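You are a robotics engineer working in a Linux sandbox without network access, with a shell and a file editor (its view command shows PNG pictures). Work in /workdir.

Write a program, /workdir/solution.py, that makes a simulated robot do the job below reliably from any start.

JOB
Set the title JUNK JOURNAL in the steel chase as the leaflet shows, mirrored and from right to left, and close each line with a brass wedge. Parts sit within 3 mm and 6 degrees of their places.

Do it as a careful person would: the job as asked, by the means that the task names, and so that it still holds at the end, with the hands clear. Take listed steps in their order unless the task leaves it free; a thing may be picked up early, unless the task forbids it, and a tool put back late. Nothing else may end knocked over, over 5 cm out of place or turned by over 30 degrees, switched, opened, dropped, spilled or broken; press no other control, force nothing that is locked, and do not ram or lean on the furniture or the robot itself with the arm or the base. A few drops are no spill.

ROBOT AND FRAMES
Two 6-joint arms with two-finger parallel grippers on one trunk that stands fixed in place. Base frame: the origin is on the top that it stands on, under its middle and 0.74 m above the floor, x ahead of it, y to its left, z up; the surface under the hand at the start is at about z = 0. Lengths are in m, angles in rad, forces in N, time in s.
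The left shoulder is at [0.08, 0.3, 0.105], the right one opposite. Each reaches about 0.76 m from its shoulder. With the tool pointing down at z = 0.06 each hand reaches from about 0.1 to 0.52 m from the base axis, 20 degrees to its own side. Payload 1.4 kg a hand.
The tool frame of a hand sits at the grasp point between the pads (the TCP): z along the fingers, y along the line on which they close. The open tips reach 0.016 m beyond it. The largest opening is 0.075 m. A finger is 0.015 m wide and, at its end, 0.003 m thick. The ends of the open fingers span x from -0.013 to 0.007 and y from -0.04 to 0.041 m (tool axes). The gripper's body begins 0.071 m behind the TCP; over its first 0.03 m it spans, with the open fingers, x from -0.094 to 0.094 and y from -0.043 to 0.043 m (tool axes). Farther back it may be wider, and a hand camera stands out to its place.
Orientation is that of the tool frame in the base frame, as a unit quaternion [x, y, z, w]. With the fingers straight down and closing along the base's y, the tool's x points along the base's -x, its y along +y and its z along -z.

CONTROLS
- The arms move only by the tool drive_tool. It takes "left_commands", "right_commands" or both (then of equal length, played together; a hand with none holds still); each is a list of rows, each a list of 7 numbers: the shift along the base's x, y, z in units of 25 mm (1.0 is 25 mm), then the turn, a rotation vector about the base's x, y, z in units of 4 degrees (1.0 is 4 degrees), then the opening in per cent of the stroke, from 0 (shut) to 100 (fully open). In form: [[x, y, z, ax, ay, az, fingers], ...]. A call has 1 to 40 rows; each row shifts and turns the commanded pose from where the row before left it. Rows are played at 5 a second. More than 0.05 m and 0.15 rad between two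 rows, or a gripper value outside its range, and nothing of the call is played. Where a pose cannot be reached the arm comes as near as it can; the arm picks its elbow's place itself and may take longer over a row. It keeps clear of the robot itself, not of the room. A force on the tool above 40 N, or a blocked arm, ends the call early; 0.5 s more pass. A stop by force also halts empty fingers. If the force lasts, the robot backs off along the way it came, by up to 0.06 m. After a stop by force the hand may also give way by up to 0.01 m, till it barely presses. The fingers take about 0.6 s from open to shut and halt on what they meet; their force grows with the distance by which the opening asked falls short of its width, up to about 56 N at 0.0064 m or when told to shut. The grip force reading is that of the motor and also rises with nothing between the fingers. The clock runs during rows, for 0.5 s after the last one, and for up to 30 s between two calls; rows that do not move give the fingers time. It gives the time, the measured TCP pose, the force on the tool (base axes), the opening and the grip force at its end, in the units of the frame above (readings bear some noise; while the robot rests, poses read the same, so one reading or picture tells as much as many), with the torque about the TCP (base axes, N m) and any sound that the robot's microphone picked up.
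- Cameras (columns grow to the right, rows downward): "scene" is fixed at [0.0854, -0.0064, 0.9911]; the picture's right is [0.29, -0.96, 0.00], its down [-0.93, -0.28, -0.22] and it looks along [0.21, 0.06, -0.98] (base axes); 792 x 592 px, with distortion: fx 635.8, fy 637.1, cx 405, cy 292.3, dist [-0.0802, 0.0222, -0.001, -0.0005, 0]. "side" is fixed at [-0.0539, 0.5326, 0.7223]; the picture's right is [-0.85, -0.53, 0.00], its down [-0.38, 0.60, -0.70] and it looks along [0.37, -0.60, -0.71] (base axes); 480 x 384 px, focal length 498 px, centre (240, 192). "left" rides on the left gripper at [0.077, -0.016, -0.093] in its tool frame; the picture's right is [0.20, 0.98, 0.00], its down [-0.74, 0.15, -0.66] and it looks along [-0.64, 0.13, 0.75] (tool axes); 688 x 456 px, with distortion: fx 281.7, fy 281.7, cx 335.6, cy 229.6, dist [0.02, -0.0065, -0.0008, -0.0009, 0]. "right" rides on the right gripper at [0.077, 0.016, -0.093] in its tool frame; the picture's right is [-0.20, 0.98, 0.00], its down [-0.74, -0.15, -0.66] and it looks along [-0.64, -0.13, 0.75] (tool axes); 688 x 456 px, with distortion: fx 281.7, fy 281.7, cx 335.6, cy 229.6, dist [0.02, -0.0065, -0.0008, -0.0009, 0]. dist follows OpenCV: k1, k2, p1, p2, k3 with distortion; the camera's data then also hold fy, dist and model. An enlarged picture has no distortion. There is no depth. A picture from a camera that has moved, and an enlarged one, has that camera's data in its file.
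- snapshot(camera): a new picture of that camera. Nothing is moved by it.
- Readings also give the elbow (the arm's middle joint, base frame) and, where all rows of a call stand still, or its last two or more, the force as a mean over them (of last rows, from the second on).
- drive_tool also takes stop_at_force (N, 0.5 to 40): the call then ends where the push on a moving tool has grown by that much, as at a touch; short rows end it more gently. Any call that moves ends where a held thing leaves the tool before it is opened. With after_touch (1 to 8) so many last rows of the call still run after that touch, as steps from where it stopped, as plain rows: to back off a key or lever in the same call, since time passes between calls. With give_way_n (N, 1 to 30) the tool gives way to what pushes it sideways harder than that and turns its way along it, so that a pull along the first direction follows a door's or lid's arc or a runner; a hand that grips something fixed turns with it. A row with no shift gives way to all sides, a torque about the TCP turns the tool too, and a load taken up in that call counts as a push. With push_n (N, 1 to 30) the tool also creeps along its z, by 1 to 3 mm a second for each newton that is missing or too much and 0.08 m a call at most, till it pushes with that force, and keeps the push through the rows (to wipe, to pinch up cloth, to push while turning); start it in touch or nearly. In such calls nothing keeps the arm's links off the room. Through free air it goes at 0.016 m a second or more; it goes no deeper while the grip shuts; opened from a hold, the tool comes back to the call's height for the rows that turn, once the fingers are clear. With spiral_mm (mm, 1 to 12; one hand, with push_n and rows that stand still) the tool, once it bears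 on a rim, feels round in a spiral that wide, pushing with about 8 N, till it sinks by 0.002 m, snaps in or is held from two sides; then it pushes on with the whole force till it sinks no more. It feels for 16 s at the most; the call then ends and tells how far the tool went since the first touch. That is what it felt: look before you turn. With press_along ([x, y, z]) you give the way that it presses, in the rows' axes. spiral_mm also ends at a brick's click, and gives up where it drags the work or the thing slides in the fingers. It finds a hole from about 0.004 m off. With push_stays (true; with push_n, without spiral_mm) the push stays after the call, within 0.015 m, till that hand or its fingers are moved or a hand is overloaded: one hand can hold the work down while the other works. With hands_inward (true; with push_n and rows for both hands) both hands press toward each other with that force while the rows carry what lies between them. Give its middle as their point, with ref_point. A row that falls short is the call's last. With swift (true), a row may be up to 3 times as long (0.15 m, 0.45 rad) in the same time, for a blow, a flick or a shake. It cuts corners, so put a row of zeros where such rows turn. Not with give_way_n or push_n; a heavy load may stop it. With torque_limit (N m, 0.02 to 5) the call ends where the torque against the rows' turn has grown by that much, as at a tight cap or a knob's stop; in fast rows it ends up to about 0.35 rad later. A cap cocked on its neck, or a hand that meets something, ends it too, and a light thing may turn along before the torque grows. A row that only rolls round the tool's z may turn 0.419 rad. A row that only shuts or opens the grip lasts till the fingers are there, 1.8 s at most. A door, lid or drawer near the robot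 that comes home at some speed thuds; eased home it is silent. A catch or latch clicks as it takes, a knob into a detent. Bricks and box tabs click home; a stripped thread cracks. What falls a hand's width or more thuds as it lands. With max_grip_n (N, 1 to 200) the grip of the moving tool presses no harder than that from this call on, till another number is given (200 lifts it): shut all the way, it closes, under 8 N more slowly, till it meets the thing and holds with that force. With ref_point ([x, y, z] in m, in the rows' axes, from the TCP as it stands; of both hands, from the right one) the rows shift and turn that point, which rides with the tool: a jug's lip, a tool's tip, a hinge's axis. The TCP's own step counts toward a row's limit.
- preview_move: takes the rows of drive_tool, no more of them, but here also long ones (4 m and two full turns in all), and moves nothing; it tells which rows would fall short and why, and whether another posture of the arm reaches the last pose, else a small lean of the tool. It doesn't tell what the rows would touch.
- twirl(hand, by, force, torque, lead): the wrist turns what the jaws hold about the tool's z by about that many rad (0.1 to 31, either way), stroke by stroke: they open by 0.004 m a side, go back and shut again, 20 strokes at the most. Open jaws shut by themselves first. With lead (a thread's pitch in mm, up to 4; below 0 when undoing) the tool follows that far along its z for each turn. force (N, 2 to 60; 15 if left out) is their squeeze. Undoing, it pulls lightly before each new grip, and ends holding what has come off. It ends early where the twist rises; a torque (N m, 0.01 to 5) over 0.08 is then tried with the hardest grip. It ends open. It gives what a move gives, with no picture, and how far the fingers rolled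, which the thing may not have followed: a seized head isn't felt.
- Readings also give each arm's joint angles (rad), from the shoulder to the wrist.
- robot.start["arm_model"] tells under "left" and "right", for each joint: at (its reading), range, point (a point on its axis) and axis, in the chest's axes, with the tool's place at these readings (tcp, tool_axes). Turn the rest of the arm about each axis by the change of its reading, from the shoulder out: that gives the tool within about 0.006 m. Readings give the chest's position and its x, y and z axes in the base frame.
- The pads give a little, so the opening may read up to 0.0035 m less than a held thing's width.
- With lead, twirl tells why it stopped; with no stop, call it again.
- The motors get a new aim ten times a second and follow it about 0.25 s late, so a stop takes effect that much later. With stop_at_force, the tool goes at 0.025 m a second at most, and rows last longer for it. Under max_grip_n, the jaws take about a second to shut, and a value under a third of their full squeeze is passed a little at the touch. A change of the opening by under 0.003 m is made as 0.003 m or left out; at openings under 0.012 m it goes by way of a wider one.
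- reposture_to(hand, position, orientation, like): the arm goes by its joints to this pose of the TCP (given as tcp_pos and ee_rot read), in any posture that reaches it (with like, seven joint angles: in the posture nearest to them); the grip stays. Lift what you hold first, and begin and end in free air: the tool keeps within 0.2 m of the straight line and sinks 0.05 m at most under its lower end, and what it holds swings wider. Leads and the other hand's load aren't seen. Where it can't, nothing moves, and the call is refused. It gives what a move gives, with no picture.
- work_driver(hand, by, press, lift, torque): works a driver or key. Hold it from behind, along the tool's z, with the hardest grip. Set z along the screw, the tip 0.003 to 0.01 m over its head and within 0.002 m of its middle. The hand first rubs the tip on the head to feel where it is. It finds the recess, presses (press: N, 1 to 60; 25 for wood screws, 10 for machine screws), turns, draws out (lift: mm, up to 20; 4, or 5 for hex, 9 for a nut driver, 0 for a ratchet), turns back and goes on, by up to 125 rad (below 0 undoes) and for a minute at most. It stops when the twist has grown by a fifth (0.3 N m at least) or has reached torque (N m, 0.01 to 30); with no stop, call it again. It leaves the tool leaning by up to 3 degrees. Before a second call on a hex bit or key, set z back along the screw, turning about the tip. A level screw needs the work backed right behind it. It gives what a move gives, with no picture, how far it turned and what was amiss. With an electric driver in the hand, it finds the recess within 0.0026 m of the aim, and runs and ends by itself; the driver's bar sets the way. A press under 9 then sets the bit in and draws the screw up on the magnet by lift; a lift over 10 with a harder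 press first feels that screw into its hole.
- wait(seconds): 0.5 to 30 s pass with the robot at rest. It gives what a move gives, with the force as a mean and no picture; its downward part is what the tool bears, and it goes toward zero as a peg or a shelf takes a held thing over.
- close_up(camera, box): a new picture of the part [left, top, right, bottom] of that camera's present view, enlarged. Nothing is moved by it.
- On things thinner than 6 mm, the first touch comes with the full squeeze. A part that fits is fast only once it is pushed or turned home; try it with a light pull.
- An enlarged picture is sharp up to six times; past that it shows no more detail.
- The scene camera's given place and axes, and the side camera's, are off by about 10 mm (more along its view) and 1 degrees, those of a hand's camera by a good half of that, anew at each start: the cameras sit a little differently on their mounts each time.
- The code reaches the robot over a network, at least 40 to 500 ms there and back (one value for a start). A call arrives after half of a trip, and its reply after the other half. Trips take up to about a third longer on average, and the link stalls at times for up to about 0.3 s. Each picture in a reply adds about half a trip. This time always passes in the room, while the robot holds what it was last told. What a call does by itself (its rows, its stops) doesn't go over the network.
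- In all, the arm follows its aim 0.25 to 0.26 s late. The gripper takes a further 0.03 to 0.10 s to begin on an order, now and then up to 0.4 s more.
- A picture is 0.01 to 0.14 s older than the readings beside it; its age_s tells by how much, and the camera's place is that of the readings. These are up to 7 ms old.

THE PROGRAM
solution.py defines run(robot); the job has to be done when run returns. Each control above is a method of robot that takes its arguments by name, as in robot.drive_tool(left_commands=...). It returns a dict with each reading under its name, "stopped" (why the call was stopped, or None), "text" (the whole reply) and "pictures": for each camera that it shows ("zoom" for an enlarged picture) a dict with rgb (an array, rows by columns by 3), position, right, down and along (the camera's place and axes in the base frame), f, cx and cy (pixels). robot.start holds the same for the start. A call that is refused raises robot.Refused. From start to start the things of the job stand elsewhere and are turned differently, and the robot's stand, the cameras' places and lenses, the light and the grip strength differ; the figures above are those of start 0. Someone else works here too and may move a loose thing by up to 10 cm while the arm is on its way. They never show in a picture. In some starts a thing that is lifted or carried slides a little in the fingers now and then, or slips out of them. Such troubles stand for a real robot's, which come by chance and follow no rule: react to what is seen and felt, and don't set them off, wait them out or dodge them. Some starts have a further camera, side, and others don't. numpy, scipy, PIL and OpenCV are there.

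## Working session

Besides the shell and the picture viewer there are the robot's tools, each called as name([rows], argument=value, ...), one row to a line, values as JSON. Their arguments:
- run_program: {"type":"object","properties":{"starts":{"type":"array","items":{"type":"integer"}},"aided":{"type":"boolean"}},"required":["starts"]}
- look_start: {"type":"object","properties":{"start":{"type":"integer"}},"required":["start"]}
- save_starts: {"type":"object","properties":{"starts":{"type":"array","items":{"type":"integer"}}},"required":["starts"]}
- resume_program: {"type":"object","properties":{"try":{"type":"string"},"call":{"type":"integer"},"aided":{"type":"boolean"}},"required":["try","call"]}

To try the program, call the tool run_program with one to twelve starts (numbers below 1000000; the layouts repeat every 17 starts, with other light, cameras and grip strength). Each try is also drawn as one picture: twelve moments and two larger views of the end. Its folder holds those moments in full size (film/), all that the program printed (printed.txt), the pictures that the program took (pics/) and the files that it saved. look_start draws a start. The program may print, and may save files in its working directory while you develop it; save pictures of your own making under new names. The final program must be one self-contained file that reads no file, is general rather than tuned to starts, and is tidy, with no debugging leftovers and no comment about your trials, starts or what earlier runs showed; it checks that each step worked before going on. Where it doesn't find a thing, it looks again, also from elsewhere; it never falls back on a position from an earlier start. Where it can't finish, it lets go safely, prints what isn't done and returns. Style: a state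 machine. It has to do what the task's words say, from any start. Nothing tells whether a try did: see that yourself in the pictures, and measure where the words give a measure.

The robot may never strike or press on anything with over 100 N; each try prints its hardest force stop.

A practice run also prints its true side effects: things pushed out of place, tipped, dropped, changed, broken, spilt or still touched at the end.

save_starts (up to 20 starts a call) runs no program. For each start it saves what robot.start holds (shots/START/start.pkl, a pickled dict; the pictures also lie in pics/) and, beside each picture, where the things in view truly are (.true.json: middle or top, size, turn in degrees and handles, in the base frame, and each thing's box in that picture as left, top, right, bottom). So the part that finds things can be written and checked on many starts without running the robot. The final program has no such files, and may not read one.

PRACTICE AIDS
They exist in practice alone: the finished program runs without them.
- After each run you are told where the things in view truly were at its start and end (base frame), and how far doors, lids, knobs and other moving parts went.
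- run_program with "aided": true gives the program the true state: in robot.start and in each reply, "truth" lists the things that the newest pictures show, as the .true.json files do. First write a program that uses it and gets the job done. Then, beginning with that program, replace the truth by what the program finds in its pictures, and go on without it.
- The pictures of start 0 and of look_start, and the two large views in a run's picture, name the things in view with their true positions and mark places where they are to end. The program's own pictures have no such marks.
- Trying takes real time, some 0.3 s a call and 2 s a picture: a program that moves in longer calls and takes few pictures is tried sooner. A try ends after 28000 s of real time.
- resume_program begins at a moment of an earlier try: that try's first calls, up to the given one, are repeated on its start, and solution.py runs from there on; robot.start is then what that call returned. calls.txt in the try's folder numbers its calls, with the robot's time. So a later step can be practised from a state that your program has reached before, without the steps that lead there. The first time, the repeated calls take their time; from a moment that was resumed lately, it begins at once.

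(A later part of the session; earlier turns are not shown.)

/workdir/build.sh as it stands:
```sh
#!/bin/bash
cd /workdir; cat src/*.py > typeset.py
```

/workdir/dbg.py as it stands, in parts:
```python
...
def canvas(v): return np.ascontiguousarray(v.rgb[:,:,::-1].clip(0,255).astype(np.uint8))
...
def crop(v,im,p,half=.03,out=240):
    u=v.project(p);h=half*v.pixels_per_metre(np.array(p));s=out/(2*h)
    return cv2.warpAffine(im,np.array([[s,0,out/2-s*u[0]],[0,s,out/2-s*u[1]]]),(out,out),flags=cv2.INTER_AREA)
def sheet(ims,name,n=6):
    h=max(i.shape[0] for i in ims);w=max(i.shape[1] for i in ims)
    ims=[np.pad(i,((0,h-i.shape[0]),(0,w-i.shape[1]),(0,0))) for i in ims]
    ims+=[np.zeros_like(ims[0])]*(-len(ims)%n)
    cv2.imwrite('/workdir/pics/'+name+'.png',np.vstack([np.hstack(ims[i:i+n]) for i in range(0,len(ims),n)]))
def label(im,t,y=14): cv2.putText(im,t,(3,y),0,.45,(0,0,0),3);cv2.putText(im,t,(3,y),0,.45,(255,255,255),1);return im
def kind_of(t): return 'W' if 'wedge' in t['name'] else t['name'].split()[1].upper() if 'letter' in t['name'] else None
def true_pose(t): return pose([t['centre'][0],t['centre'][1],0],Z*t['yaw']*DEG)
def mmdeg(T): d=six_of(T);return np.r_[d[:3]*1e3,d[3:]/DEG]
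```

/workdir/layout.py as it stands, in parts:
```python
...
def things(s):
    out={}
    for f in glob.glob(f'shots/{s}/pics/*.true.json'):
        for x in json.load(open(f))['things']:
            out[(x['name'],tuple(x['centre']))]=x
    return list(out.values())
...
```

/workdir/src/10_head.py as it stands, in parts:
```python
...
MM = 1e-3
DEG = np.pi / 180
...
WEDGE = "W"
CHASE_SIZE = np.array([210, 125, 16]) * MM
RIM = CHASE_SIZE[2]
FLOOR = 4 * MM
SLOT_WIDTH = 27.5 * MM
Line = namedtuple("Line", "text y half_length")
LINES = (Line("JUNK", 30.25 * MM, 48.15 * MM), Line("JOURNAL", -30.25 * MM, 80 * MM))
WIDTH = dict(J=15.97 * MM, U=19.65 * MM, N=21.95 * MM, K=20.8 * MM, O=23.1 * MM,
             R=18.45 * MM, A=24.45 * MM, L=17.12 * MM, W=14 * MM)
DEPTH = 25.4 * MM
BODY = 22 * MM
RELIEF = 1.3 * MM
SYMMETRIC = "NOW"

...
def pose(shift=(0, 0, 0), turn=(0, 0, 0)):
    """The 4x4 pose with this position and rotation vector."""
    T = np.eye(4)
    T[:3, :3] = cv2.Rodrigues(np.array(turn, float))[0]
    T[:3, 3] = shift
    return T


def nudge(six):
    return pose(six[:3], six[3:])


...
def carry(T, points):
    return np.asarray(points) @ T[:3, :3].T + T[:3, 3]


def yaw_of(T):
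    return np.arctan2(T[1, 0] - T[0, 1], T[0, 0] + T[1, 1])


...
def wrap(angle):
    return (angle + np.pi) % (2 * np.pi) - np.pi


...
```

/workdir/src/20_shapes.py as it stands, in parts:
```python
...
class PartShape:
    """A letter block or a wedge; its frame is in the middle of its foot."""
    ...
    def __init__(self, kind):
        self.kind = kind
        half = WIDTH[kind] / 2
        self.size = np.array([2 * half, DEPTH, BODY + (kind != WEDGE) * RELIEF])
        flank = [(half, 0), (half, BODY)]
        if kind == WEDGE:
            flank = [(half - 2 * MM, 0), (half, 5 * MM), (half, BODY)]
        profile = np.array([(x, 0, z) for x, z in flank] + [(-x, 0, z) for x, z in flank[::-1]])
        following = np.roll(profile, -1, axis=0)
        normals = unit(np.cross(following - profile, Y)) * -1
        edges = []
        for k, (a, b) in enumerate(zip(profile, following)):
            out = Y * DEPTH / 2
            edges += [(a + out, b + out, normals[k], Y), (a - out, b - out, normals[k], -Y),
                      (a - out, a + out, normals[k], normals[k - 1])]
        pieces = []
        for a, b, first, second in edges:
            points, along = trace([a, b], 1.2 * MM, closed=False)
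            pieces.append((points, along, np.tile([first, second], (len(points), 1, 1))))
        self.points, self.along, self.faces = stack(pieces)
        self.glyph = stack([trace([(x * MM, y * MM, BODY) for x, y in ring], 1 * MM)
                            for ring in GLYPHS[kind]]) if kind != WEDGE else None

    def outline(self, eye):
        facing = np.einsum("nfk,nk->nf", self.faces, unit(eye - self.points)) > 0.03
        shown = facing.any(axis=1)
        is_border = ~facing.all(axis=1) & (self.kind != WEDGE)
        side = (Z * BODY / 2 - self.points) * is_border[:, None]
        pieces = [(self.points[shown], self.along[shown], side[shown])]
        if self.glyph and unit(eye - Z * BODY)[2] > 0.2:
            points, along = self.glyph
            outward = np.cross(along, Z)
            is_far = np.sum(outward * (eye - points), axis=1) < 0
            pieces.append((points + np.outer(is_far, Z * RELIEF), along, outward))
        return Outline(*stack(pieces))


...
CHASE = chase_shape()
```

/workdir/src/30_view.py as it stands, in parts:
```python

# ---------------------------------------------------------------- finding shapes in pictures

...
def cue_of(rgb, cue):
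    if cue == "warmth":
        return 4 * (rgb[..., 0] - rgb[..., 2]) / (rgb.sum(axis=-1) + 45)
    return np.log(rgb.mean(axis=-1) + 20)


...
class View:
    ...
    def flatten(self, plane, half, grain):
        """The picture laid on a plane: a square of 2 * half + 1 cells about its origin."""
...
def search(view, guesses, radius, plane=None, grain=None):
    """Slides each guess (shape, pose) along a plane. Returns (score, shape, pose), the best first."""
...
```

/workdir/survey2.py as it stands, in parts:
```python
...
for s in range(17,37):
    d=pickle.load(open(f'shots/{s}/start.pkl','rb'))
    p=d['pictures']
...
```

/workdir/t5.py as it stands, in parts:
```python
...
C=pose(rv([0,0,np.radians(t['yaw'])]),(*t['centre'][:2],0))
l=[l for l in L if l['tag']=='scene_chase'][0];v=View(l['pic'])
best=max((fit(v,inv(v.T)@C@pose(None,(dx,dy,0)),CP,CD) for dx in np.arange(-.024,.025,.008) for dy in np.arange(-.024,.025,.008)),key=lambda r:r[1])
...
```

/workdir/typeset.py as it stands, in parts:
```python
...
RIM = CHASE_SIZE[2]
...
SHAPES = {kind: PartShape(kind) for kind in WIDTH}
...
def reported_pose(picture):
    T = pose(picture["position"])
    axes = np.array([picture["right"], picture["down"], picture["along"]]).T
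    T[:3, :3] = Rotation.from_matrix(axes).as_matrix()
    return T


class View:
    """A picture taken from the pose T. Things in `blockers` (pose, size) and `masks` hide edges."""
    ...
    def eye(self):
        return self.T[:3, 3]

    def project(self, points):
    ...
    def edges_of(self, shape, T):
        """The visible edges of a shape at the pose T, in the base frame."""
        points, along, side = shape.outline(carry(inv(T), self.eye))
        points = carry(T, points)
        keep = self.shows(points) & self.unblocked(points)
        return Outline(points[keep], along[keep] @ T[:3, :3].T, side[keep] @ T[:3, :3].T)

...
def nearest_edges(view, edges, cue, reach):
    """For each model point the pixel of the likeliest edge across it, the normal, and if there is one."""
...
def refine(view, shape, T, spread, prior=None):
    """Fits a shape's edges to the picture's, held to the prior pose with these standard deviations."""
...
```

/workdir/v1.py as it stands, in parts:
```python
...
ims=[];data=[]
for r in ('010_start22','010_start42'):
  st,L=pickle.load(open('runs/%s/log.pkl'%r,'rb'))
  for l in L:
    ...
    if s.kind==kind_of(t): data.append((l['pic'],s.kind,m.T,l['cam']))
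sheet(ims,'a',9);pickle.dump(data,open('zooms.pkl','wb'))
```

View /workdir/pics/a.png

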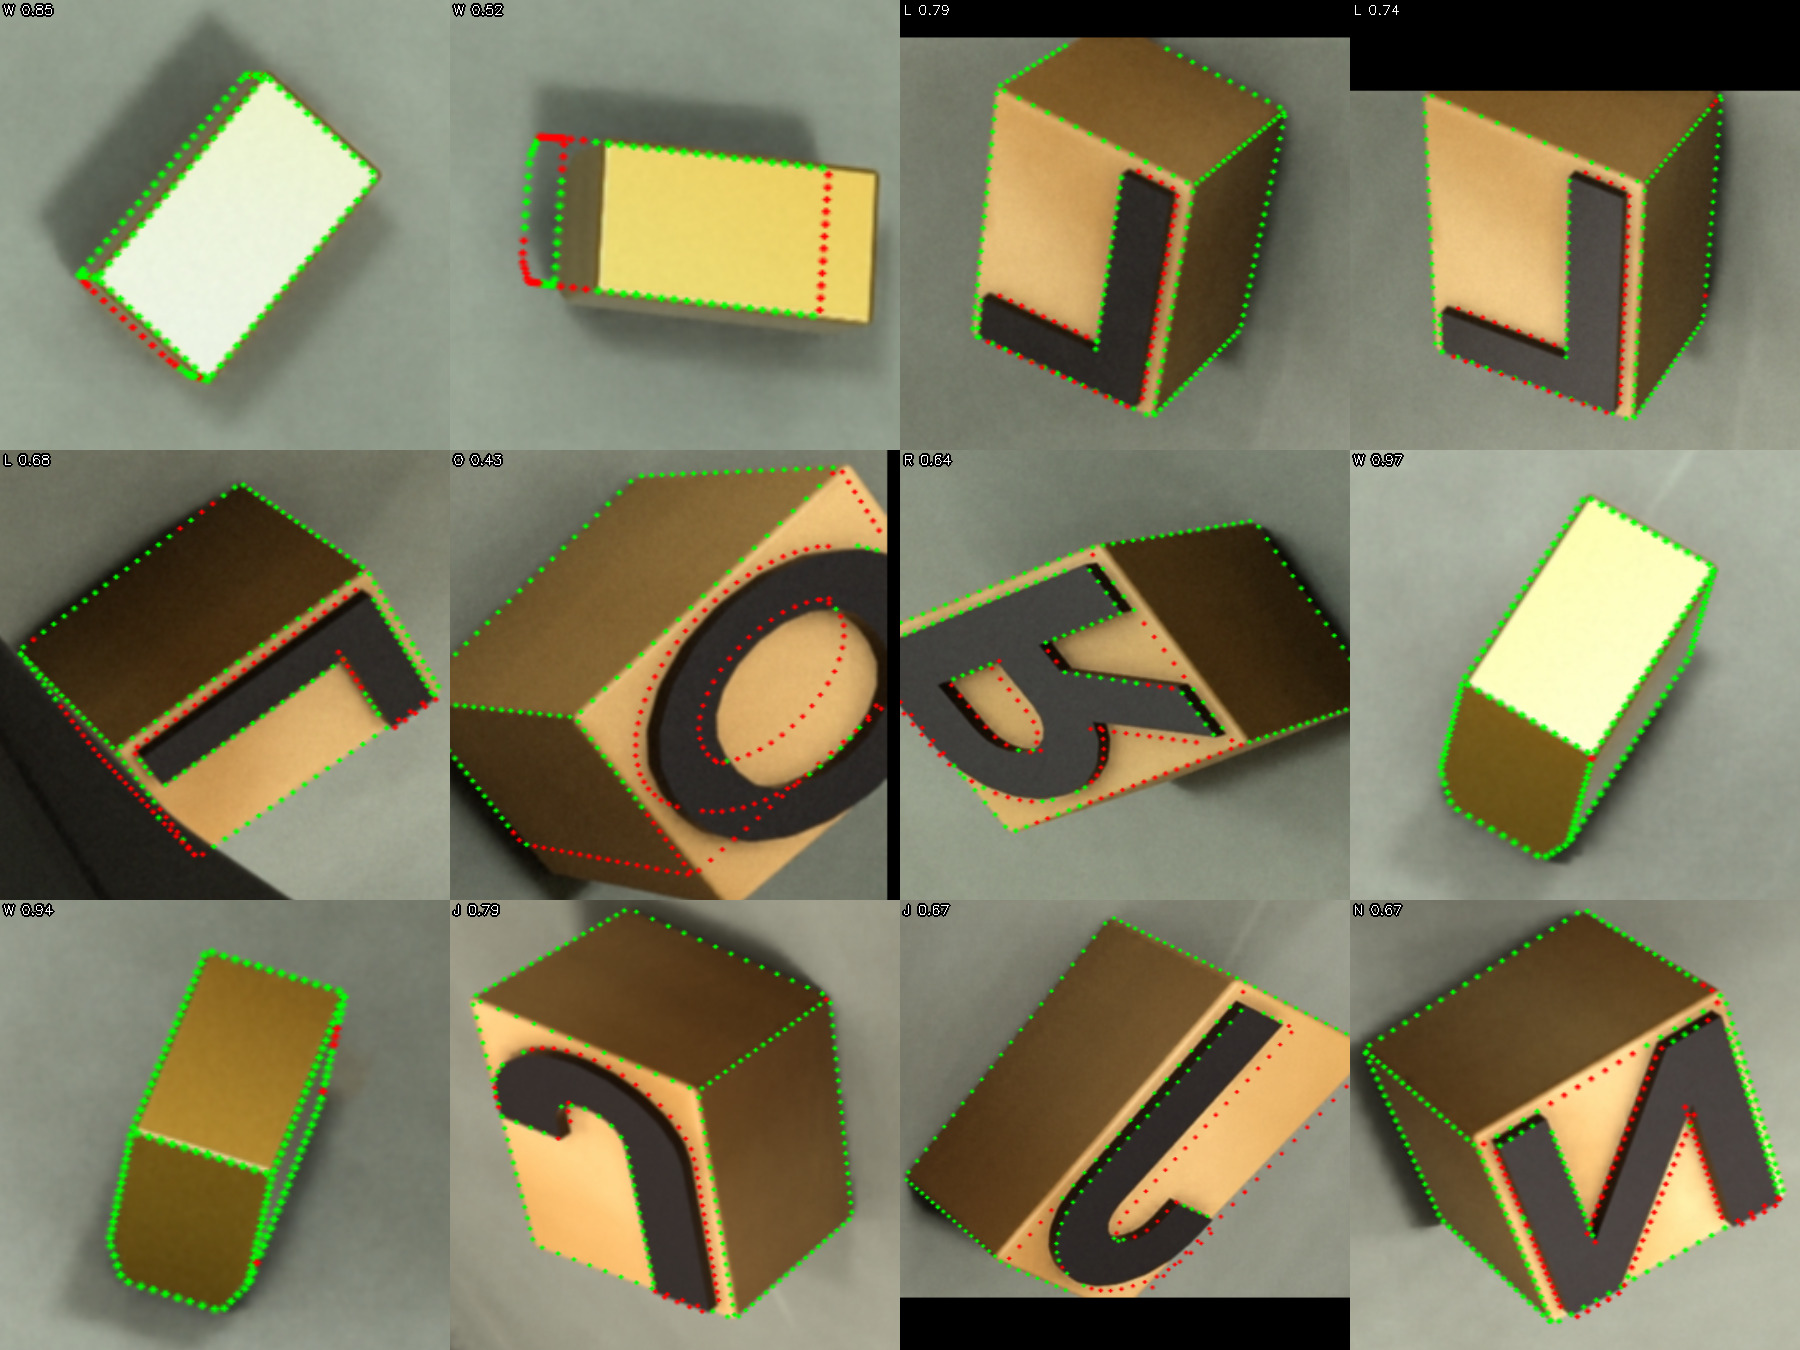

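```bash
cd /workdir && python3 - <<'E'
import re
s=open('src/10_head.py').read()
s=s.replace("RELIEF = 1.3 * MM\n","GLYPH_FOOT, GLYPH_TOP = 22.5 * MM, 23.5 * MM\n")
open('src/10_head.py','w').write(s)
s=open('src/20_shapes.py').read()
s=s.replace("BODY + (kind != WEDGE) * RELIEF]","BODY if kind == WEDGE else GLYPH_TOP]")
s=s.replace("(x * MM, y * MM, BODY) for x, y in ring","(x * MM, y * MM, GLYPH_FOOT) for x, y in ring")
s=s.replace("np.outer(is_far, Z * RELIEF)","np.outer(is_far, Z * (GLYPH_TOP - GLYPH_FOOT))")
open('src/20_shapes.py','w').write(s)
E
./build.sh; cat > v2.py <<'E'
from dbg import *
import typeset as ts
import pickle,time
data=pickle.load(open('zooms.pkl','rb'))
V=[[View(p,reported_pose(p)),k,T,c] for p,k,T,c in data if k!='W' and c!='scene']
W0=dict(WIDTH)
def setp(x):
    ts.BODY,ts.GLYPH_FOOT,ts.GLYPH_TOP,ts.DEPTH=np.array(x[:4])*MM
    for k in W0: ts.WIDTH[k]=W0[k]+x[4]*MM
    return {k:PartShape(k) for k in WIDTH}
def cost(x,keep=False):
    S=setp(x);c=[];sup=[]
    for z in V:
        v,k,T,_=z
        m=refine(v,S[k],T,[.005,.005,.01,.07,.07,.1])
        if keep:z[2]=m.T
        e=v.edges_of(S[k],m.T);tg,n,f=nearest_edges(v,e,'warmth',4);err=np.sum((v.project(e.points)-tg)*n,1)
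        c.append(np.mean(np.where(f,err**2/(1+err**2),1)));sup.append(m.support)
    return np.mean(np.sort(c)[:-4]),np.mean(sup)
x=np.array([21.7,22.3,23.3,25.4,0]);cost(x,True);best=cost(x,True)
for st in (.3,.3,.15,.15,.08):
    for d in list(np.eye(5))+[np.array([1,1,1,0,0]),np.array([0,1,1,0,0]),np.array([0,0,0,1,1])]:
        for sg in (1,-1):
            c=cost(x+sg*st*d)
            if c[0]<best[0]: x=x+sg*st*d;best=cost(x,True);break
    print(x,best)
E
time python3 v2.py
```

```text
[21.4 22.9 23.3 25.7  0.3] (np.float64(0.2153999921033458), np.float64(0.8899661381875555))
[21.7 23.2 23.6 25.7  0.3] (np.float64(0.20207430143917932), np.float64(0.8944433877957707))
[21.85 23.5  23.75 25.7   0.15] (np.float64(0.19197551852673997), np.float64(0.8954344890402237))
[21.7  23.35 23.6  25.55  0.15] (np.float64(0.1804280854909768), np.float64(0.8968791686952449))
[21.7  23.35 23.52 25.55  0.15] (np.float64(0.17946905510983152), np.float64(0.8979343781310442))
real	0m36.885s
user	0m36.996s
sys	0m0.088s
```

```bash
cd /workdir && python3 - <<'E'
s=open('v2.py').read()
s=s.replace("    return {k:PartShape(k) for k in WIDTH}","""    S={k:PartShape(k) for k in WIDTH}
    for k in GLYPHS:
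        p,a=S[k].glyph;S[k].glyph=[p-np.cross(a,Z)*x[5]*MM,a]
    return S""")
s=s.replace("x=np.array([21.7,22.3,23.3,25.4,0])","x=np.array([21.7,22.8,23.6,25.4,0,.15])").replace("list(np.eye(5))+[np.array([1,1,1,0,0]),np.array([0,1,1,0,0]),np.array([0,0,0,1,1])]","list(np.eye(6)*[1,1,1,1,1,.4])+[np.array(d) for d in ([1,1,1,0,0,0],[0,1,1,0,0,0],[0,0,0,1,1,0],[0,-1,1,0,0,.5])]")
s+='''
S=setp(x);ims=[]
for v,k,T,c in V[1::3]:
        m=refine(v,S[k],T,[.005,.005,.01,.07,.07,.1])
        im=canvas(v);e=v.edges_of(S[k],m.T);tg,n,f=nearest_edges(v,e,'warmth',3);err=np.sum((v.project(e.points)-tg)*n,1)
        for u,ok in zip(v.project(e.points),f&(abs(err)<1)): cv2.circle(im,(int(u[0]*16),int(u[1]*16)),10,(0,255,0) if ok else (0,0,255),-1,cv2.LINE_AA,4)
        ims.append(label(crop(v,im,carry(m.T,Z*.015),.021,560),'%s %.2f'%(k,m.support)))
sheet(ims[:6],'a',3)
'''
open('v2.py','w').write(s)
E
python3 v2.py
```

```text
[21.7 23.4 23.6 25.4  0.   0. ] (np.float64(0.19214902482805682), np.float64(0.8995751103453494))
[21.7 23.4 23.6 25.4  0.   0. ] (np.float64(0.19214902482805682), np.float64(0.8995751103453494))
[21.55 23.4  23.3  25.4   0.15 -0.07] (np.float64(0.18977600563567698), np.float64(0.8989795135770368))
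[21.7  23.55 23.45 25.55  0.15 -0.07] (np.float64(0.17613095691430972), np.float64(0.9038888011942704))
[21.7  23.47 23.45 25.55  0.15 -0.07] (np.float64(0.17350973512968743), np.float64(0.9043471261875595))
```

View /workdir/pics/a.png

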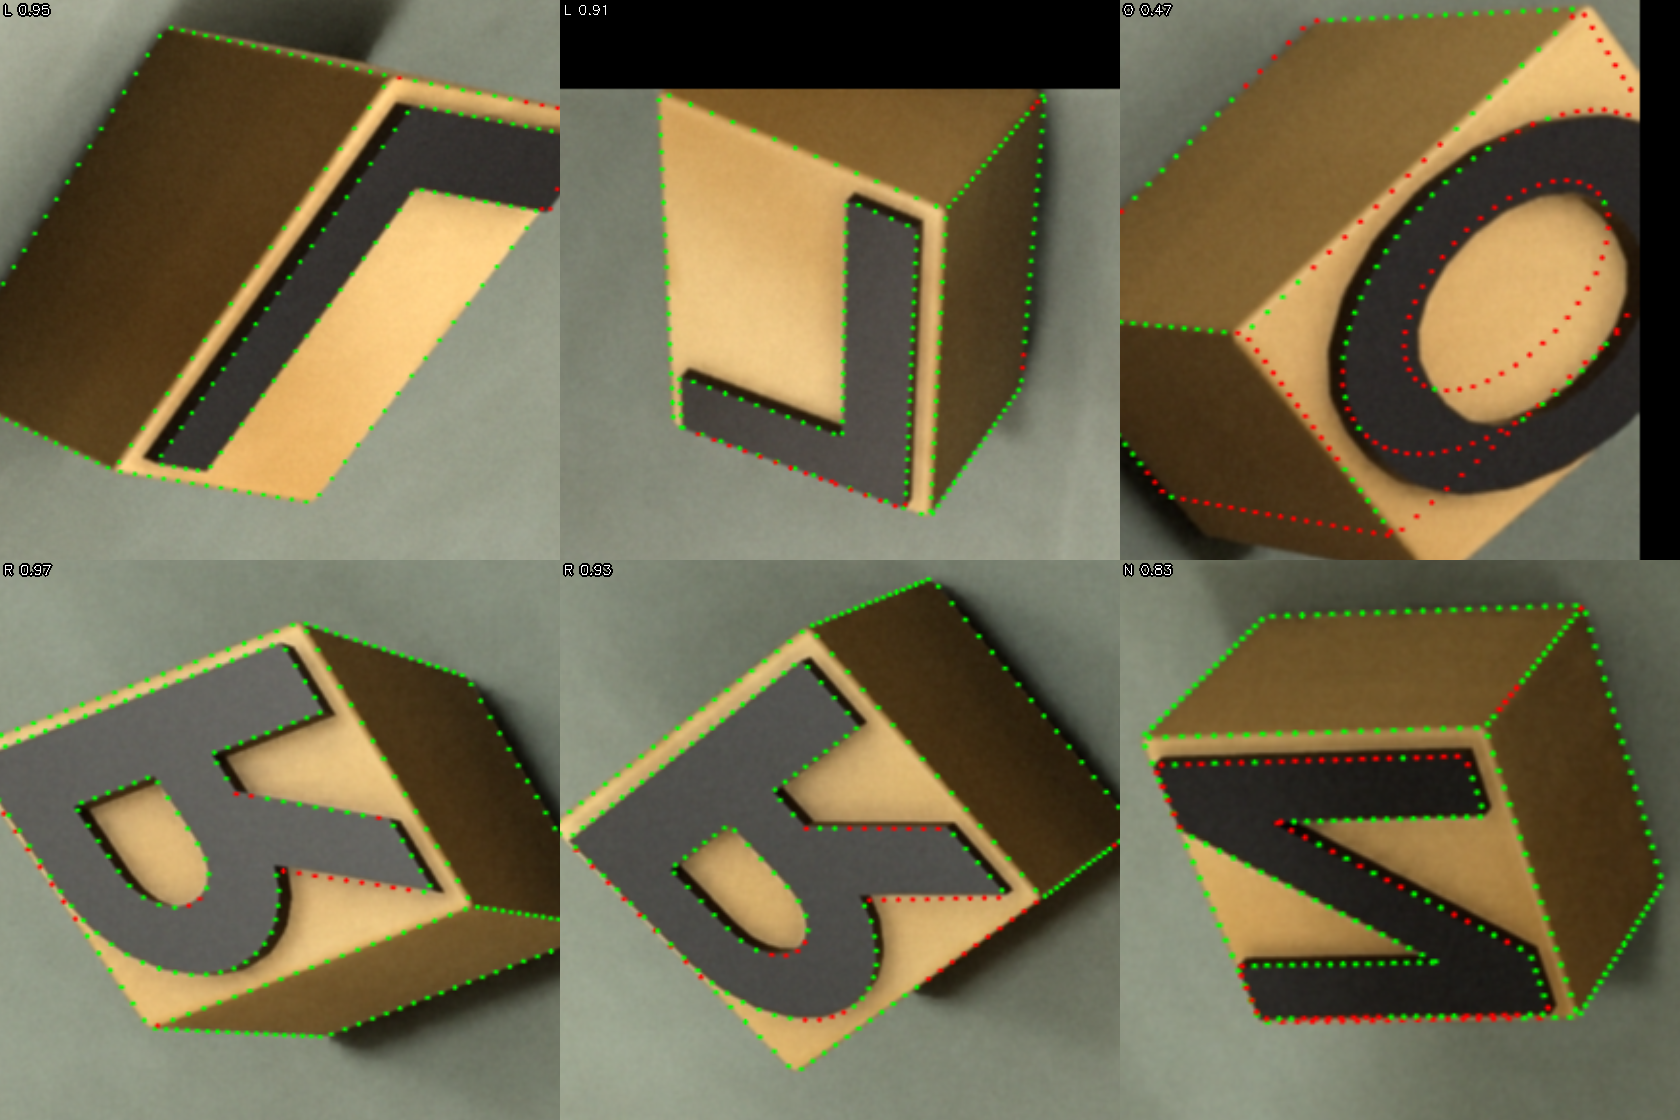

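```bash
cd /workdir && sed -i 's|return 4 \* (rgb\[..., 0\] - rgb\[..., 2\]) / (rgb.sum(axis=-1) + 45)|return 6 * (rgb[..., 0] - rgb[..., 2]) / (rgb.sum(axis=-1) + 300)|' src/30_view.py && ./build.sh && sed -i 's/x=np.array(\[21.7,22.8,23.6,25.4,0,.15\])/x=np.array([21.7,22.1,23.4,25.4,0,0])/' v2.py && python3 v2.py
```

```text
[21.7 22.1 23.7 25.4  0.   0. ] (np.float64(0.17304897270344421), np.float64(0.9229470403095462))
[21.7 22.1 23.7 25.4  0.   0. ] (np.float64(0.17304897270344421), np.float64(0.9229470403095462))
[21.7  22.1  23.55 25.4   0.15 -0.06] (np.float64(0.1654591564082091), np.float64(0.9254926639421972))
[21.7  22.1  23.4  25.55  0.15 -0.06] (np.float64(0.1477972749008916), np.float64(0.929835491276079))
[21.7  21.94 23.48 25.55  0.15 -0.02] (np.float64(0.14377761932206373), np.float64(0.9296430570942908))
```

```bash
cd /workdir && python3 - <<'E'
s=open('src/10_head.py').read()
s=s.replace("BODY = 22 * MM\nGLYPH_FOOT, GLYPH_TOP = 22.5 * MM, 23.5 * MM\n","BODY = 21.8 * MM\nRELIEF = 1.55 * MM\n")
s=s.replace("""WIDTH = dict(J=15.97 * MM, U=19.65 * MM, N=21.95 * MM, K=20.8 * MM, O=23.1 * MM,
             R=18.45 * MM, A=24.45 * MM, L=17.12 * MM, W=14 * MM)
DEPTH = 25.4 * MM""","""WIDTH = dict(J=16.05 * MM, U=19.7 * MM, N=22.05 * MM, K=20.9 * MM, O=23.2 * MM,
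             R=18.5 * MM, A=24.5 * MM, L=17.2 * MM, W=14 * MM)
DEPTH = 25.5 * MM""")
open('src/10_head.py','w').write(s)
s=open('src/20_shapes.py').read()
s=s.replace("BODY if kind == WEDGE else GLYPH_TOP]","BODY + (kind != WEDGE) * RELIEF]").replace("GLYPH_FOOT) for x","BODY) for x").replace("(GLYPH_TOP - GLYPH_FOOT)","RELIEF")
open('src/20_shapes.py','w').write(s)
E
./build.sh; cat > v3.py <<'E'
from dbg import *
import pickle,time,layout
ims=[]
for s in range(37):
    d=pickle.load(open(f'shots/{s}/start.pkl','rb'))
    t=[x for x in layout.things(s) if 'chase' in x['name']][0];T0=true_pose(t)
    for cam in ('scene','side'):
        if cam not in d['pictures']: print(s,'no',cam);continue
        p=d['pictures'][cam];v=View(p,reported_pose(p));t0=time.time()
        R=search(v,[(CHASE,pose([.38,-.1,0],Z*y*DEG)) for y in range(0,360,4)],.42,grain=3*MM)
        M=[refine(v,CHASE,T,[.02,.02,.02,.02,.02,.1]) for _,_,T in R[:4]]
        m=max(M,key=lambda m:m.support)
        alt=max([r[0] for r in R if norm(r[2][:2,3]-R[0][2][:2,3])>.04]+[0]);flip=max([r[0] for r in R if abs(wrap(yaw_of(r[2])-yaw_of(R[0][2])))>2])
        e=mmdeg(inv(T0)@m.T)
        print(s,cam,'%.2f alt %.2f flip %.2f sup %.2f'%(R[0][0],alt,flip,m.support),m.seen,e,'%.1f'%(time.time()-t0),'BAD' if abs(e[5])>4 or abs(e[:2]).max()>50 else '')
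E
python3 v3.py
```

```text
0 scene 0.90 alt 0.32 flip 0.69 sup 1.00 416 [11.9   2.45 -9.95 -0.08 -0.39 -0.42] 1.2 
0 side 0.42 alt 0.34 flip 0.35 sup 0.51 416 [-398.92 -149.7    23.96   -0.8    -0.09  -91.16] 1.1 BAD
1 scene 0.51 alt 0.37 flip 0.36 sup 0.69 416 [ 17.55  -6.52 -29.6    0.64  -1.08   0.92] 1.1 
1 side 0.89 alt 0.35 flip 0.68 sup 1.00 416 [ -4.47  -5.36 -12.09  -0.02   0.08   0.18] 1.2 
2 scene 0.76 alt 0.33 flip 0.56 sup 0.99 416 [ 1.99 -9.9  -9.33 -0.66  0.03  0.03] 1.1 
2 side 0.80 alt 0.27 flip 0.60 sup 1.00 416 [ 4.67  5.29 -8.9  -0.38  0.02 -0.17] 1.1 
3 scene 0.81 alt 0.32 flip 0.62 sup 1.00 416 [-12.39   7.21   6.42   0.48  -0.    -0.16] 1.2 
3 side 0.82 alt 0.28 flip 0.62 sup 1.00 416 [  0.98   6.72 -11.1   -0.89  -0.24   0.26] 1.2 
4 scene 0.78 alt 0.42 flip 0.59 sup 0.99 416 [22.92 11.26  0.33 -0.03 -0.78 -0.37] 1.3 
4 side 0.89 alt 0.36 flip 0.69 sup 1.00 416 [ -8.55   3.77 -23.65   0.38   0.05   0.06] 1.3 
5 scene 0.79 alt 0.34 flip 0.58 sup 0.97 416 [ 15.11  22.14 -10.73   0.35  -0.16   0.01] 1.3 
5 side 0.89 alt 0.34 flip 0.68 sup 1.00 416 [ -8.73   0.76 -17.74  -0.64   0.28  -0.11] 1.3 
6 scene 0.33 alt 0.32 flip 0.32 sup 0.40 416 [ 160.65 -129.56   10.07    0.64   -1.33  163.95] 1.2 BAD
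6 side 0.87 alt 0.30 flip 0.68 sup 1.00 416 [-0.17  8.19 -2.87  0.17 -0.13  0.48] 1.2 
7 scene 0.73 alt 0.32 flip 0.53 sup 0.99 416 [-1.16 19.92 26.49  0.98 -0.41 -0.21] 1.2 
7 side 0.60 alt 0.30 flip 0.50 sup 0.83 416 [ -3.69  12.94 -15.88   0.19   0.18  -0.57] 1.1 
8 scene 0.60 alt 0.36 flip 0.49 sup 0.90 416 [ -8.92  -2.87 -19.24  -0.45   0.14   0.12] 1.2 
8 side 0.88 alt 0.32 flip 0.67 sup 1.00 416 [ -0.25   7.91 -11.31  -0.53  -0.06   0.54] 1.1 
9 scene 0.86 alt 0.34 flip 0.65 sup 1.00 416 [  7.81   4.95 -21.9   -0.4   -0.05  -0.84] 1.1 
9 side 0.90 alt 0.26 flip 0.69 sup 1.00 416 [ 11.63   5.43 -21.14  -0.32  -0.7    0.23] 1.1 
10 scene 0.77 alt 0.31 flip 0.58 sup 0.95 416 [-16.19  -4.73  -5.06   0.26   0.27   1.52] 1.1 
10 side 0.91 alt 0.31 flip 0.71 sup 1.00 416 [ 8.03 -1.57  2.23 -0.53  0.16  0.62] 1.1 
11 scene 0.72 alt 0.30 flip 0.56 sup 0.98 416 [  7.27   2.93 -20.7   -0.29   0.88  -0.56] 1.1 
11 side 0.90 alt 0.36 flip 0.70 sup 1.00 416 [19.93 -2.76 -9.66  0.15 -0.46  0.12] 1.1 
12 scene 0.37 alt 0.34 flip 0.34 sup 0.49 416 [28.02  3.4   1.53 -0.67  0.1   1.33] 1.1 
12 side 0.89 alt 0.33 flip 0.68 sup 1.00 416 [-8.46  6.47 -3.76 -0.37  0.17  0.12] 1.1 
13 scene 0.77 alt 0.31 flip 0.58 sup 1.00 416 [  8.76  -5.75 -23.79   1.12  -0.57  -0.03] 1.1 
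13 side 0.90 alt 0.48 flip 0.69 sup 1.00 416 [  6.12  -0.23 -13.53  -0.35  -0.14  -0.11] 1.1 
14 scene 0.66 alt 0.40 flip 0.55 sup 0.95 416 [-20.63  38.49 -14.98   0.98   1.05   1.12] 1.1 
14 side 0.42 alt 0.34 flip 0.34 sup 0.68 416 [  8.17   1.31 -21.36  -0.4    0.03  -0.41] 1.1 
15 scene 0.79 alt 0.36 flip 0.60 sup 0.97 416 [ 16.18  14.34 -13.08   0.03  -0.4   -0.15] 1.1 
15 side 0.85 alt 0.30 flip 0.66 sup 1.00 416 [ 2.73  2.05 -1.06 -0.53  0.15 -0.2 ] 1.1 
16 scene 0.72 alt 0.39 flip 0.56 sup 0.85 416 [-29.19  15.25  -6.01   0.14   0.79  -2.33] 1.1 
16 side 0.70 alt 0.31 flip 0.52 sup 0.90 416 [  1.23  -6.7  -13.71  -0.67   0.12  -0.27] 1.1 
17 scene 0.68 alt 0.31 flip 0.49 sup 0.84 416 [  2.34 -12.97  -5.72   0.04  -0.56  -0.77] 1.1 
17 side 0.89 alt 0.35 flip 0.69 sup 1.00 416 [ 7.43  4.63 -6.77 -0.04 -0.24  0.13] 1.1 
18 scene 0.56 alt 0.34 flip 0.39 sup 0.74 416 [-42.11 -13.31  -3.78   0.04   0.87  -0.49] 1.1 
18 side 0.89 alt 0.38 flip 0.69 sup 1.00 416 [ -5.68   6.44 -11.83   0.17   0.4   -0.15] 1.1 
19 scene 0.67 alt 0.36 flip 0.53 sup 0.97 416 [ -8.62   6.35 -28.37  -1.08   0.59   1.1 ] 1.1 
19 side 0.82 alt 0.33 flip 0.62 sup 1.00 416 [ 13.06  -5.11 -16.65  -0.7   -0.14  -0.55] 1.1 
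20 scene 0.80 alt 0.30 flip 0.60 sup 0.98 416 [ 8.91 11.18  0.67  0.44 -1.19 -0.77] 1.1 
20 side 0.88 alt 0.31 flip 0.68 sup 1.00 416 [ -9.35  -4.87 -11.18  -0.18  -0.01  -0.1 ] 1.2 
21 scene 0.71 alt 0.30 flip 0.53 sup 0.89 416 [ -4.42  16.98 -24.45   0.2    0.8   -0.12] 1.1 
21 side 0.89 alt 0.34 flip 0.69 sup 1.00 416 [ 5.64  4.24 -5.76 -0.38 -0.18  0.24] 1.1 
22 scene 0.89 alt 0.29 flip 0.69 sup 1.00 416 [30.26 15.75 10.82  0.19 -0.49 -1.23] 1.1 
22 side 0.91 alt 0.28 flip 0.71 sup 1.00 416 [  7.83  -1.93 -17.11   0.25  -0.27  -0.11] 1.1 
23 scene 0.88 alt 0.29 flip 0.69 sup 1.00 416 [  4.51 -14.61 -13.39  -0.15  -0.19  -0.02] 1.1 
23 side 0.86 alt 0.32 flip 0.66 sup 1.00 416 [ 5.73 -9.55 -9.96 -0.04 -0.29  0.58] 1.1 
24 scene 0.71 alt 0.35 flip 0.51 sup 0.93 416 [ 17.34  11.86 -13.18  -0.15  -1.08  -0.22] 1.1 
24 side 0.59 alt 0.31 flip 0.51 sup 0.82 416 [-10.78   1.95 -36.77  -0.08   0.3    0.49] 1.1 
25 scene 0.56 alt 0.36 flip 0.42 sup 0.66 416 [ 15.38 -10.22   3.32  -0.56   1.19   0.9 ] 1.1 
25 side 0.49 alt 0.28 flip 0.38 sup 0.71 416 [-12.21  26.5   -5.06   0.3   -0.46   0.17] 1.0 
26 scene 0.78 alt 0.40 flip 0.59 sup 1.00 416 [37.49  1.25 -6.15 -0.91 -1.02 -0.54] 1.1 
26 side 0.87 alt 0.35 flip 0.67 sup 1.00 416 [ -0.6    2.58 -22.05  -0.89   0.21   0.58] 1.0 
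27 scene 0.72 alt 0.30 flip 0.53 sup 0.91 416 [  3.99   3.59 -16.02  -0.79  -0.54   1.49] 1.1 
27 side 0.90 alt 0.31 flip 0.69 sup 1.00 416 [-1.4  -7.08 -5.3  -0.87  0.39  0.52] 1.0 
28 scene 0.75 alt 0.35 flip 0.56 sup 0.97 416 [-10.09  18.49  -3.35   0.37   0.62  -0.24] 1.0 
28 side 0.89 alt 0.32 flip 0.69 sup 1.00 416 [ -2.96  -9.57 -21.14   0.13  -0.15  -0.02] 1.1 
29 scene 0.41 alt 0.40 flip 0.37 sup 0.59 416 [17.21 16.56 -0.48  0.46 -0.03 -0.37] 1.1 
29 side 0.85 alt 0.31 flip 0.65 sup 1.00 416 [ 4.46 13.65 -8.68 -0.34  0.21  0.65] 1.1 
30 scene 0.76 alt 0.36 flip 0.58 sup 0.97 416 [14.65  7.77 -5.71  0.4   0.01  1.18] 1.1 
30 side 0.90 alt 0.33 flip 0.70 sup 1.00 416 [-5.07 -5.53 -1.73  0.27  0.11  0.  ] 1.1 
31 scene 0.68 alt 0.33 flip 0.52 sup 0.96 416 [  1.28  -1.55 -20.76  -0.48  -0.42  -0.01] 1.1 
31 side 0.46 alt 0.43 flip 0.38 sup 0.60 416 [-20.17   0.9   -2.9    0.27  -0.15   0.56] 1.1 
32 scene 0.65 alt 0.37 flip 0.48 sup 0.92 416 [ -4.64  -4.62 -12.56  -0.07   0.7   -0.25] 1.1 
32 side 0.85 alt 0.31 flip 0.65 sup 1.00 416 [  3.48   8.47 -12.13  -0.23  -0.04   0.22] 1.1 
33 scene 0.78 alt 0.35 flip 0.59 sup 0.99 416 [11.71 -4.25 -7.23 -0.32 -0.2   0.19] 1.1 
33 side 0.88 alt 0.35 flip 0.68 sup 1.00 416 [  3.45  -0.14 -11.99  -0.61   0.1    0.31] 1.1 
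34 scene 0.65 alt 0.39 flip 0.46 sup 0.80 416 [ 11.12 -20.05 -13.57   0.1   -0.25  -0.68] 1.1 
34 side 0.90 alt 0.30 flip 0.69 sup 1.00 416 [ 9.5  -1.51 -8.18 -0.02 -0.86 -0.15] 1.1 
35 scene 0.78 alt 0.32 flip 0.59 sup 0.99 416 [ 10.29   1.48 -23.18   0.25  -0.85   1.16] 1.2 
35 side 0.90 alt 0.38 flip 0.70 sup 1.00 416 [ -2.26   6.89 -15.35  -0.12   0.02   0.83] 1.1 
36 scene 0.72 alt 0.32 flip 0.54 sup 0.93 416 [  1.57  24.99 -21.16   0.44   0.2    1.14] 1.1 
36 side 0.88 alt 0.28 flip 0.67 sup 1.00 416 [  2.18   2.36 -16.69  -0.68  -0.08  -0.05] 1.1 
```

```bash
cd /workdir && cat > v4.py <<'E'
from dbg import *
import pickle,time
from scipy.optimize import least_squares
ims=[]
for r in ('010_start22','010_start42'):
  st,L=pickle.load(open('runs/%s/log.pkl'%r,'rb'))
  obs=[]
  for l in L:
    if not isinstance(l['tag'],dict) or l['cam']!='scene': continue
    t=l['tag'];v=View(l['pic'],reported_pose(l['pic']));T0=true_pose(t);k=kind_of(t)
    if k=='W':continue
    R=search(v,[(SHAPES[k],T0)],.05);m=refine(v,SHAPES[k],R[0][2],[.005,.005,.01,.03,.03,.1])
    if m.support>.8: obs.append((v,carry(T0,Z*.022),v.project(carry(m.T,Z*.022))))
  T=obs[0][0].T.copy()
  def res(x):
    o=[]
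    for v,P,u in obs: v.T=T@nudge(x);o.append(v.project(P)-u)
    return np.r_[np.ravel(o),x/.02]
  f=least_squares(res,np.zeros(6),x_scale=.01);print(len(obs),f.x*1e3,np.std(f.fun))
  l=[l for l in L if l['tag']=='scene_chase'][0];v=View(l['pic'],T@nudge(f.x))
  C=true_pose([t for t in st['truth'] if 'chase' in t['name']][0])
  m=refine(v,CHASE,C,[.005,.005,1e-6,1e-6,1e-6,.1]);print(mmdeg(inv(C)@m.T),m.support)
  print('free',mmdeg(inv(C)@refine(v,CHASE,C,[.02,.02,.02,.02,.02,.1]).T))
  g=.0001;n=1150
  flat,_=v.flatten(m.T@pose(Z*RIM),n,g);gr=flat.mean(2)
  def edge(prof,at):
    i=int(round(at/g))+n;d=np.abs(np.gradient(prof))[i-12:i+13];d=np.maximum(d-.3*d.max(),0);return round(((d*np.arange(i-12,i+13)).sum()/d.sum()-n)*g*1e3,2)
  py=gr[:,n-300:n+300].mean(1);print('y',[edge(py,a*MM) for a in (-62.5,-44,-16.5,16.5,44,62.5)])
  px=gr[n+220:n+380].mean(0);print('x1',[edge(px,a*MM) for a in (-105,-48.15,48.15,105)])
  px=gr[n-380:n-220].mean(0);print('x2',[edge(px,a*MM) for a in (-105,-80,80,105)])
  print('eye',carry(inv(m.T),v.eye))
  ims.append(cv2.resize(flat[n-750:n+750,:,::-1].astype(np.uint8),None,fx=.4,fy=.4,interpolation=cv2.INTER_AREA))
sheet(ims,'a',2)
E
python3 v4.py
```

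```text
11 [ -0.25  -5.89  18.14   0.32 -32.98 -10.4 ] 1.089368200618186
[-0.15 -0.25 -0.   -0.   -0.   -0.27] 0.7518248175182481
free [-0.44  0.82 -7.08 -0.76  0.35 -0.17]
y [np.float64(-62.01), np.float64(-43.95), np.float64(-16.53), np.float64(16.02), np.float64(43.37), np.float64(61.55)]
x1 [np.float64(-103.89), np.float64(-47.3), np.float64(48.3), np.float64(104.71)]
x2 [np.float64(-103.88), np.float64(-79.04), np.float64(80.01), np.float64(104.79)]
eye [ 0.1  -0.2   0.95]
10 [  3.1   -3.19  10.56  -2.13 -10.6   -1.11] 0.7466113169754536
[ 0.36  0.25 -0.   -0.    0.    0.41] 0.8413461538461539
free [ 3.24  2.47 -5.71 -0.22 -0.12  0.34]
y [np.float64(-62.23), np.float64(-43.93), np.float64(-16.69), np.float64(16.19), np.float64(43.35), np.float64(61.97)]
x1 [np.float64(-104.9), np.float64(-48.18), np.float64(47.22), np.float64(104.28)]
x2 [np.float64(-104.92), np.float64(-79.94), np.float64(79.0), np.float64(103.99)]
eye [-0.46 -0.34  0.77]
```

View /workdir/pics/a.png

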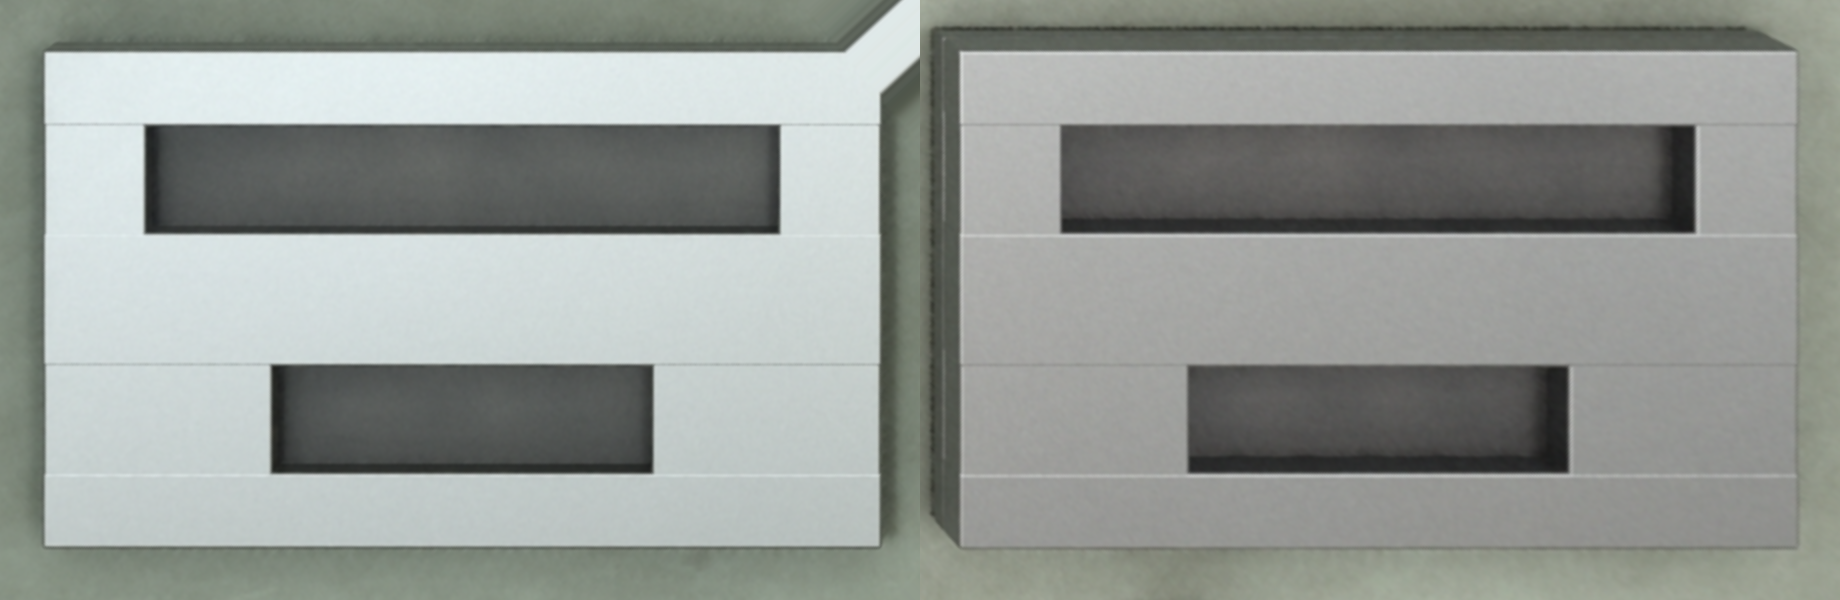

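```bash
cd /workdir
python3 - <<'E'
s=open('src/10_head.py').read()
s=s.replace("np.array([210, 125, 16])","np.array([209.2, 124.2, 16])").replace("FLOOR = 4 * MM","FLOOR = 8 * MM").replace("27.5 * MM","27.4 * MM")
s=s.replace('Line("JUNK", 30.25 * MM, 48.15 * MM), Line("JOURNAL", -30.25 * MM, 80 * MM)','Line("JUNK", 30 * MM, 47.75 * MM), Line("JOURNAL", -30 * MM, 79.5 * MM)')
open('src/10_head.py','w').write(s)
s=open('v4.py').read()
s=s.replace("obs.append((v,carry(T0,Z*.022),v.project(carry(m.T,Z*.022))))","obs.append((v,carry(T0,Z*.022),v.project(carry(m.T,Z*.022))));kk.append((v,k,T0))").replace("  obs=[]","  obs=[];kk=[]")
s=s[:s.index("  g=.0001")]+'''
  for v,k,T0 in kk:
    v.T=T@nudge(f.x);m=refine(v,SHAPES[k],T0,[.03,.03,.05,.001,.001,.1]);m=refine(v,SHAPES[k],m.T,[.03,.03,.05,.001,.001,.1])
    print(k,'%.4f'%(norm(m.T[:3,3]-v.eye)/norm(T0[:3,3]-v.eye)),end='  ')
  print()
'''
open('v4.py','w').write(s)
E
./build.sh; python3 v4.py
```

```text
11 [ -0.25  -5.89  18.14   0.32 -32.98 -10.4 ] 1.089368200618186
[ 0.38 -0.52 -0.   -0.   -0.   -0.25] 0.9975490196078431
free [ 0.11 -0.12 -2.35 -0.35  0.22 -0.21]
J 1.0078  U 1.0098  N 1.0077  K 1.0089  J 1.0091  O 1.0097  U 1.0111  R 1.0100  N 1.0086  A 1.0087  L 1.0076  
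10 [  3.1   -3.19  10.56  -2.13 -10.6   -1.11] 0.7466113169754536
[-0.15 -0.05 -0.   -0.    0.    0.4 ] 0.9975845410628019
free [ 0.78  0.63 -1.63 -0.07 -0.03  0.38]
J 1.0096  N 1.0068  K 1.0083  J 1.0103  O 1.0080  U 1.0104  R 1.0084  N 1.0046  A 1.0049  L 1.0055  
```

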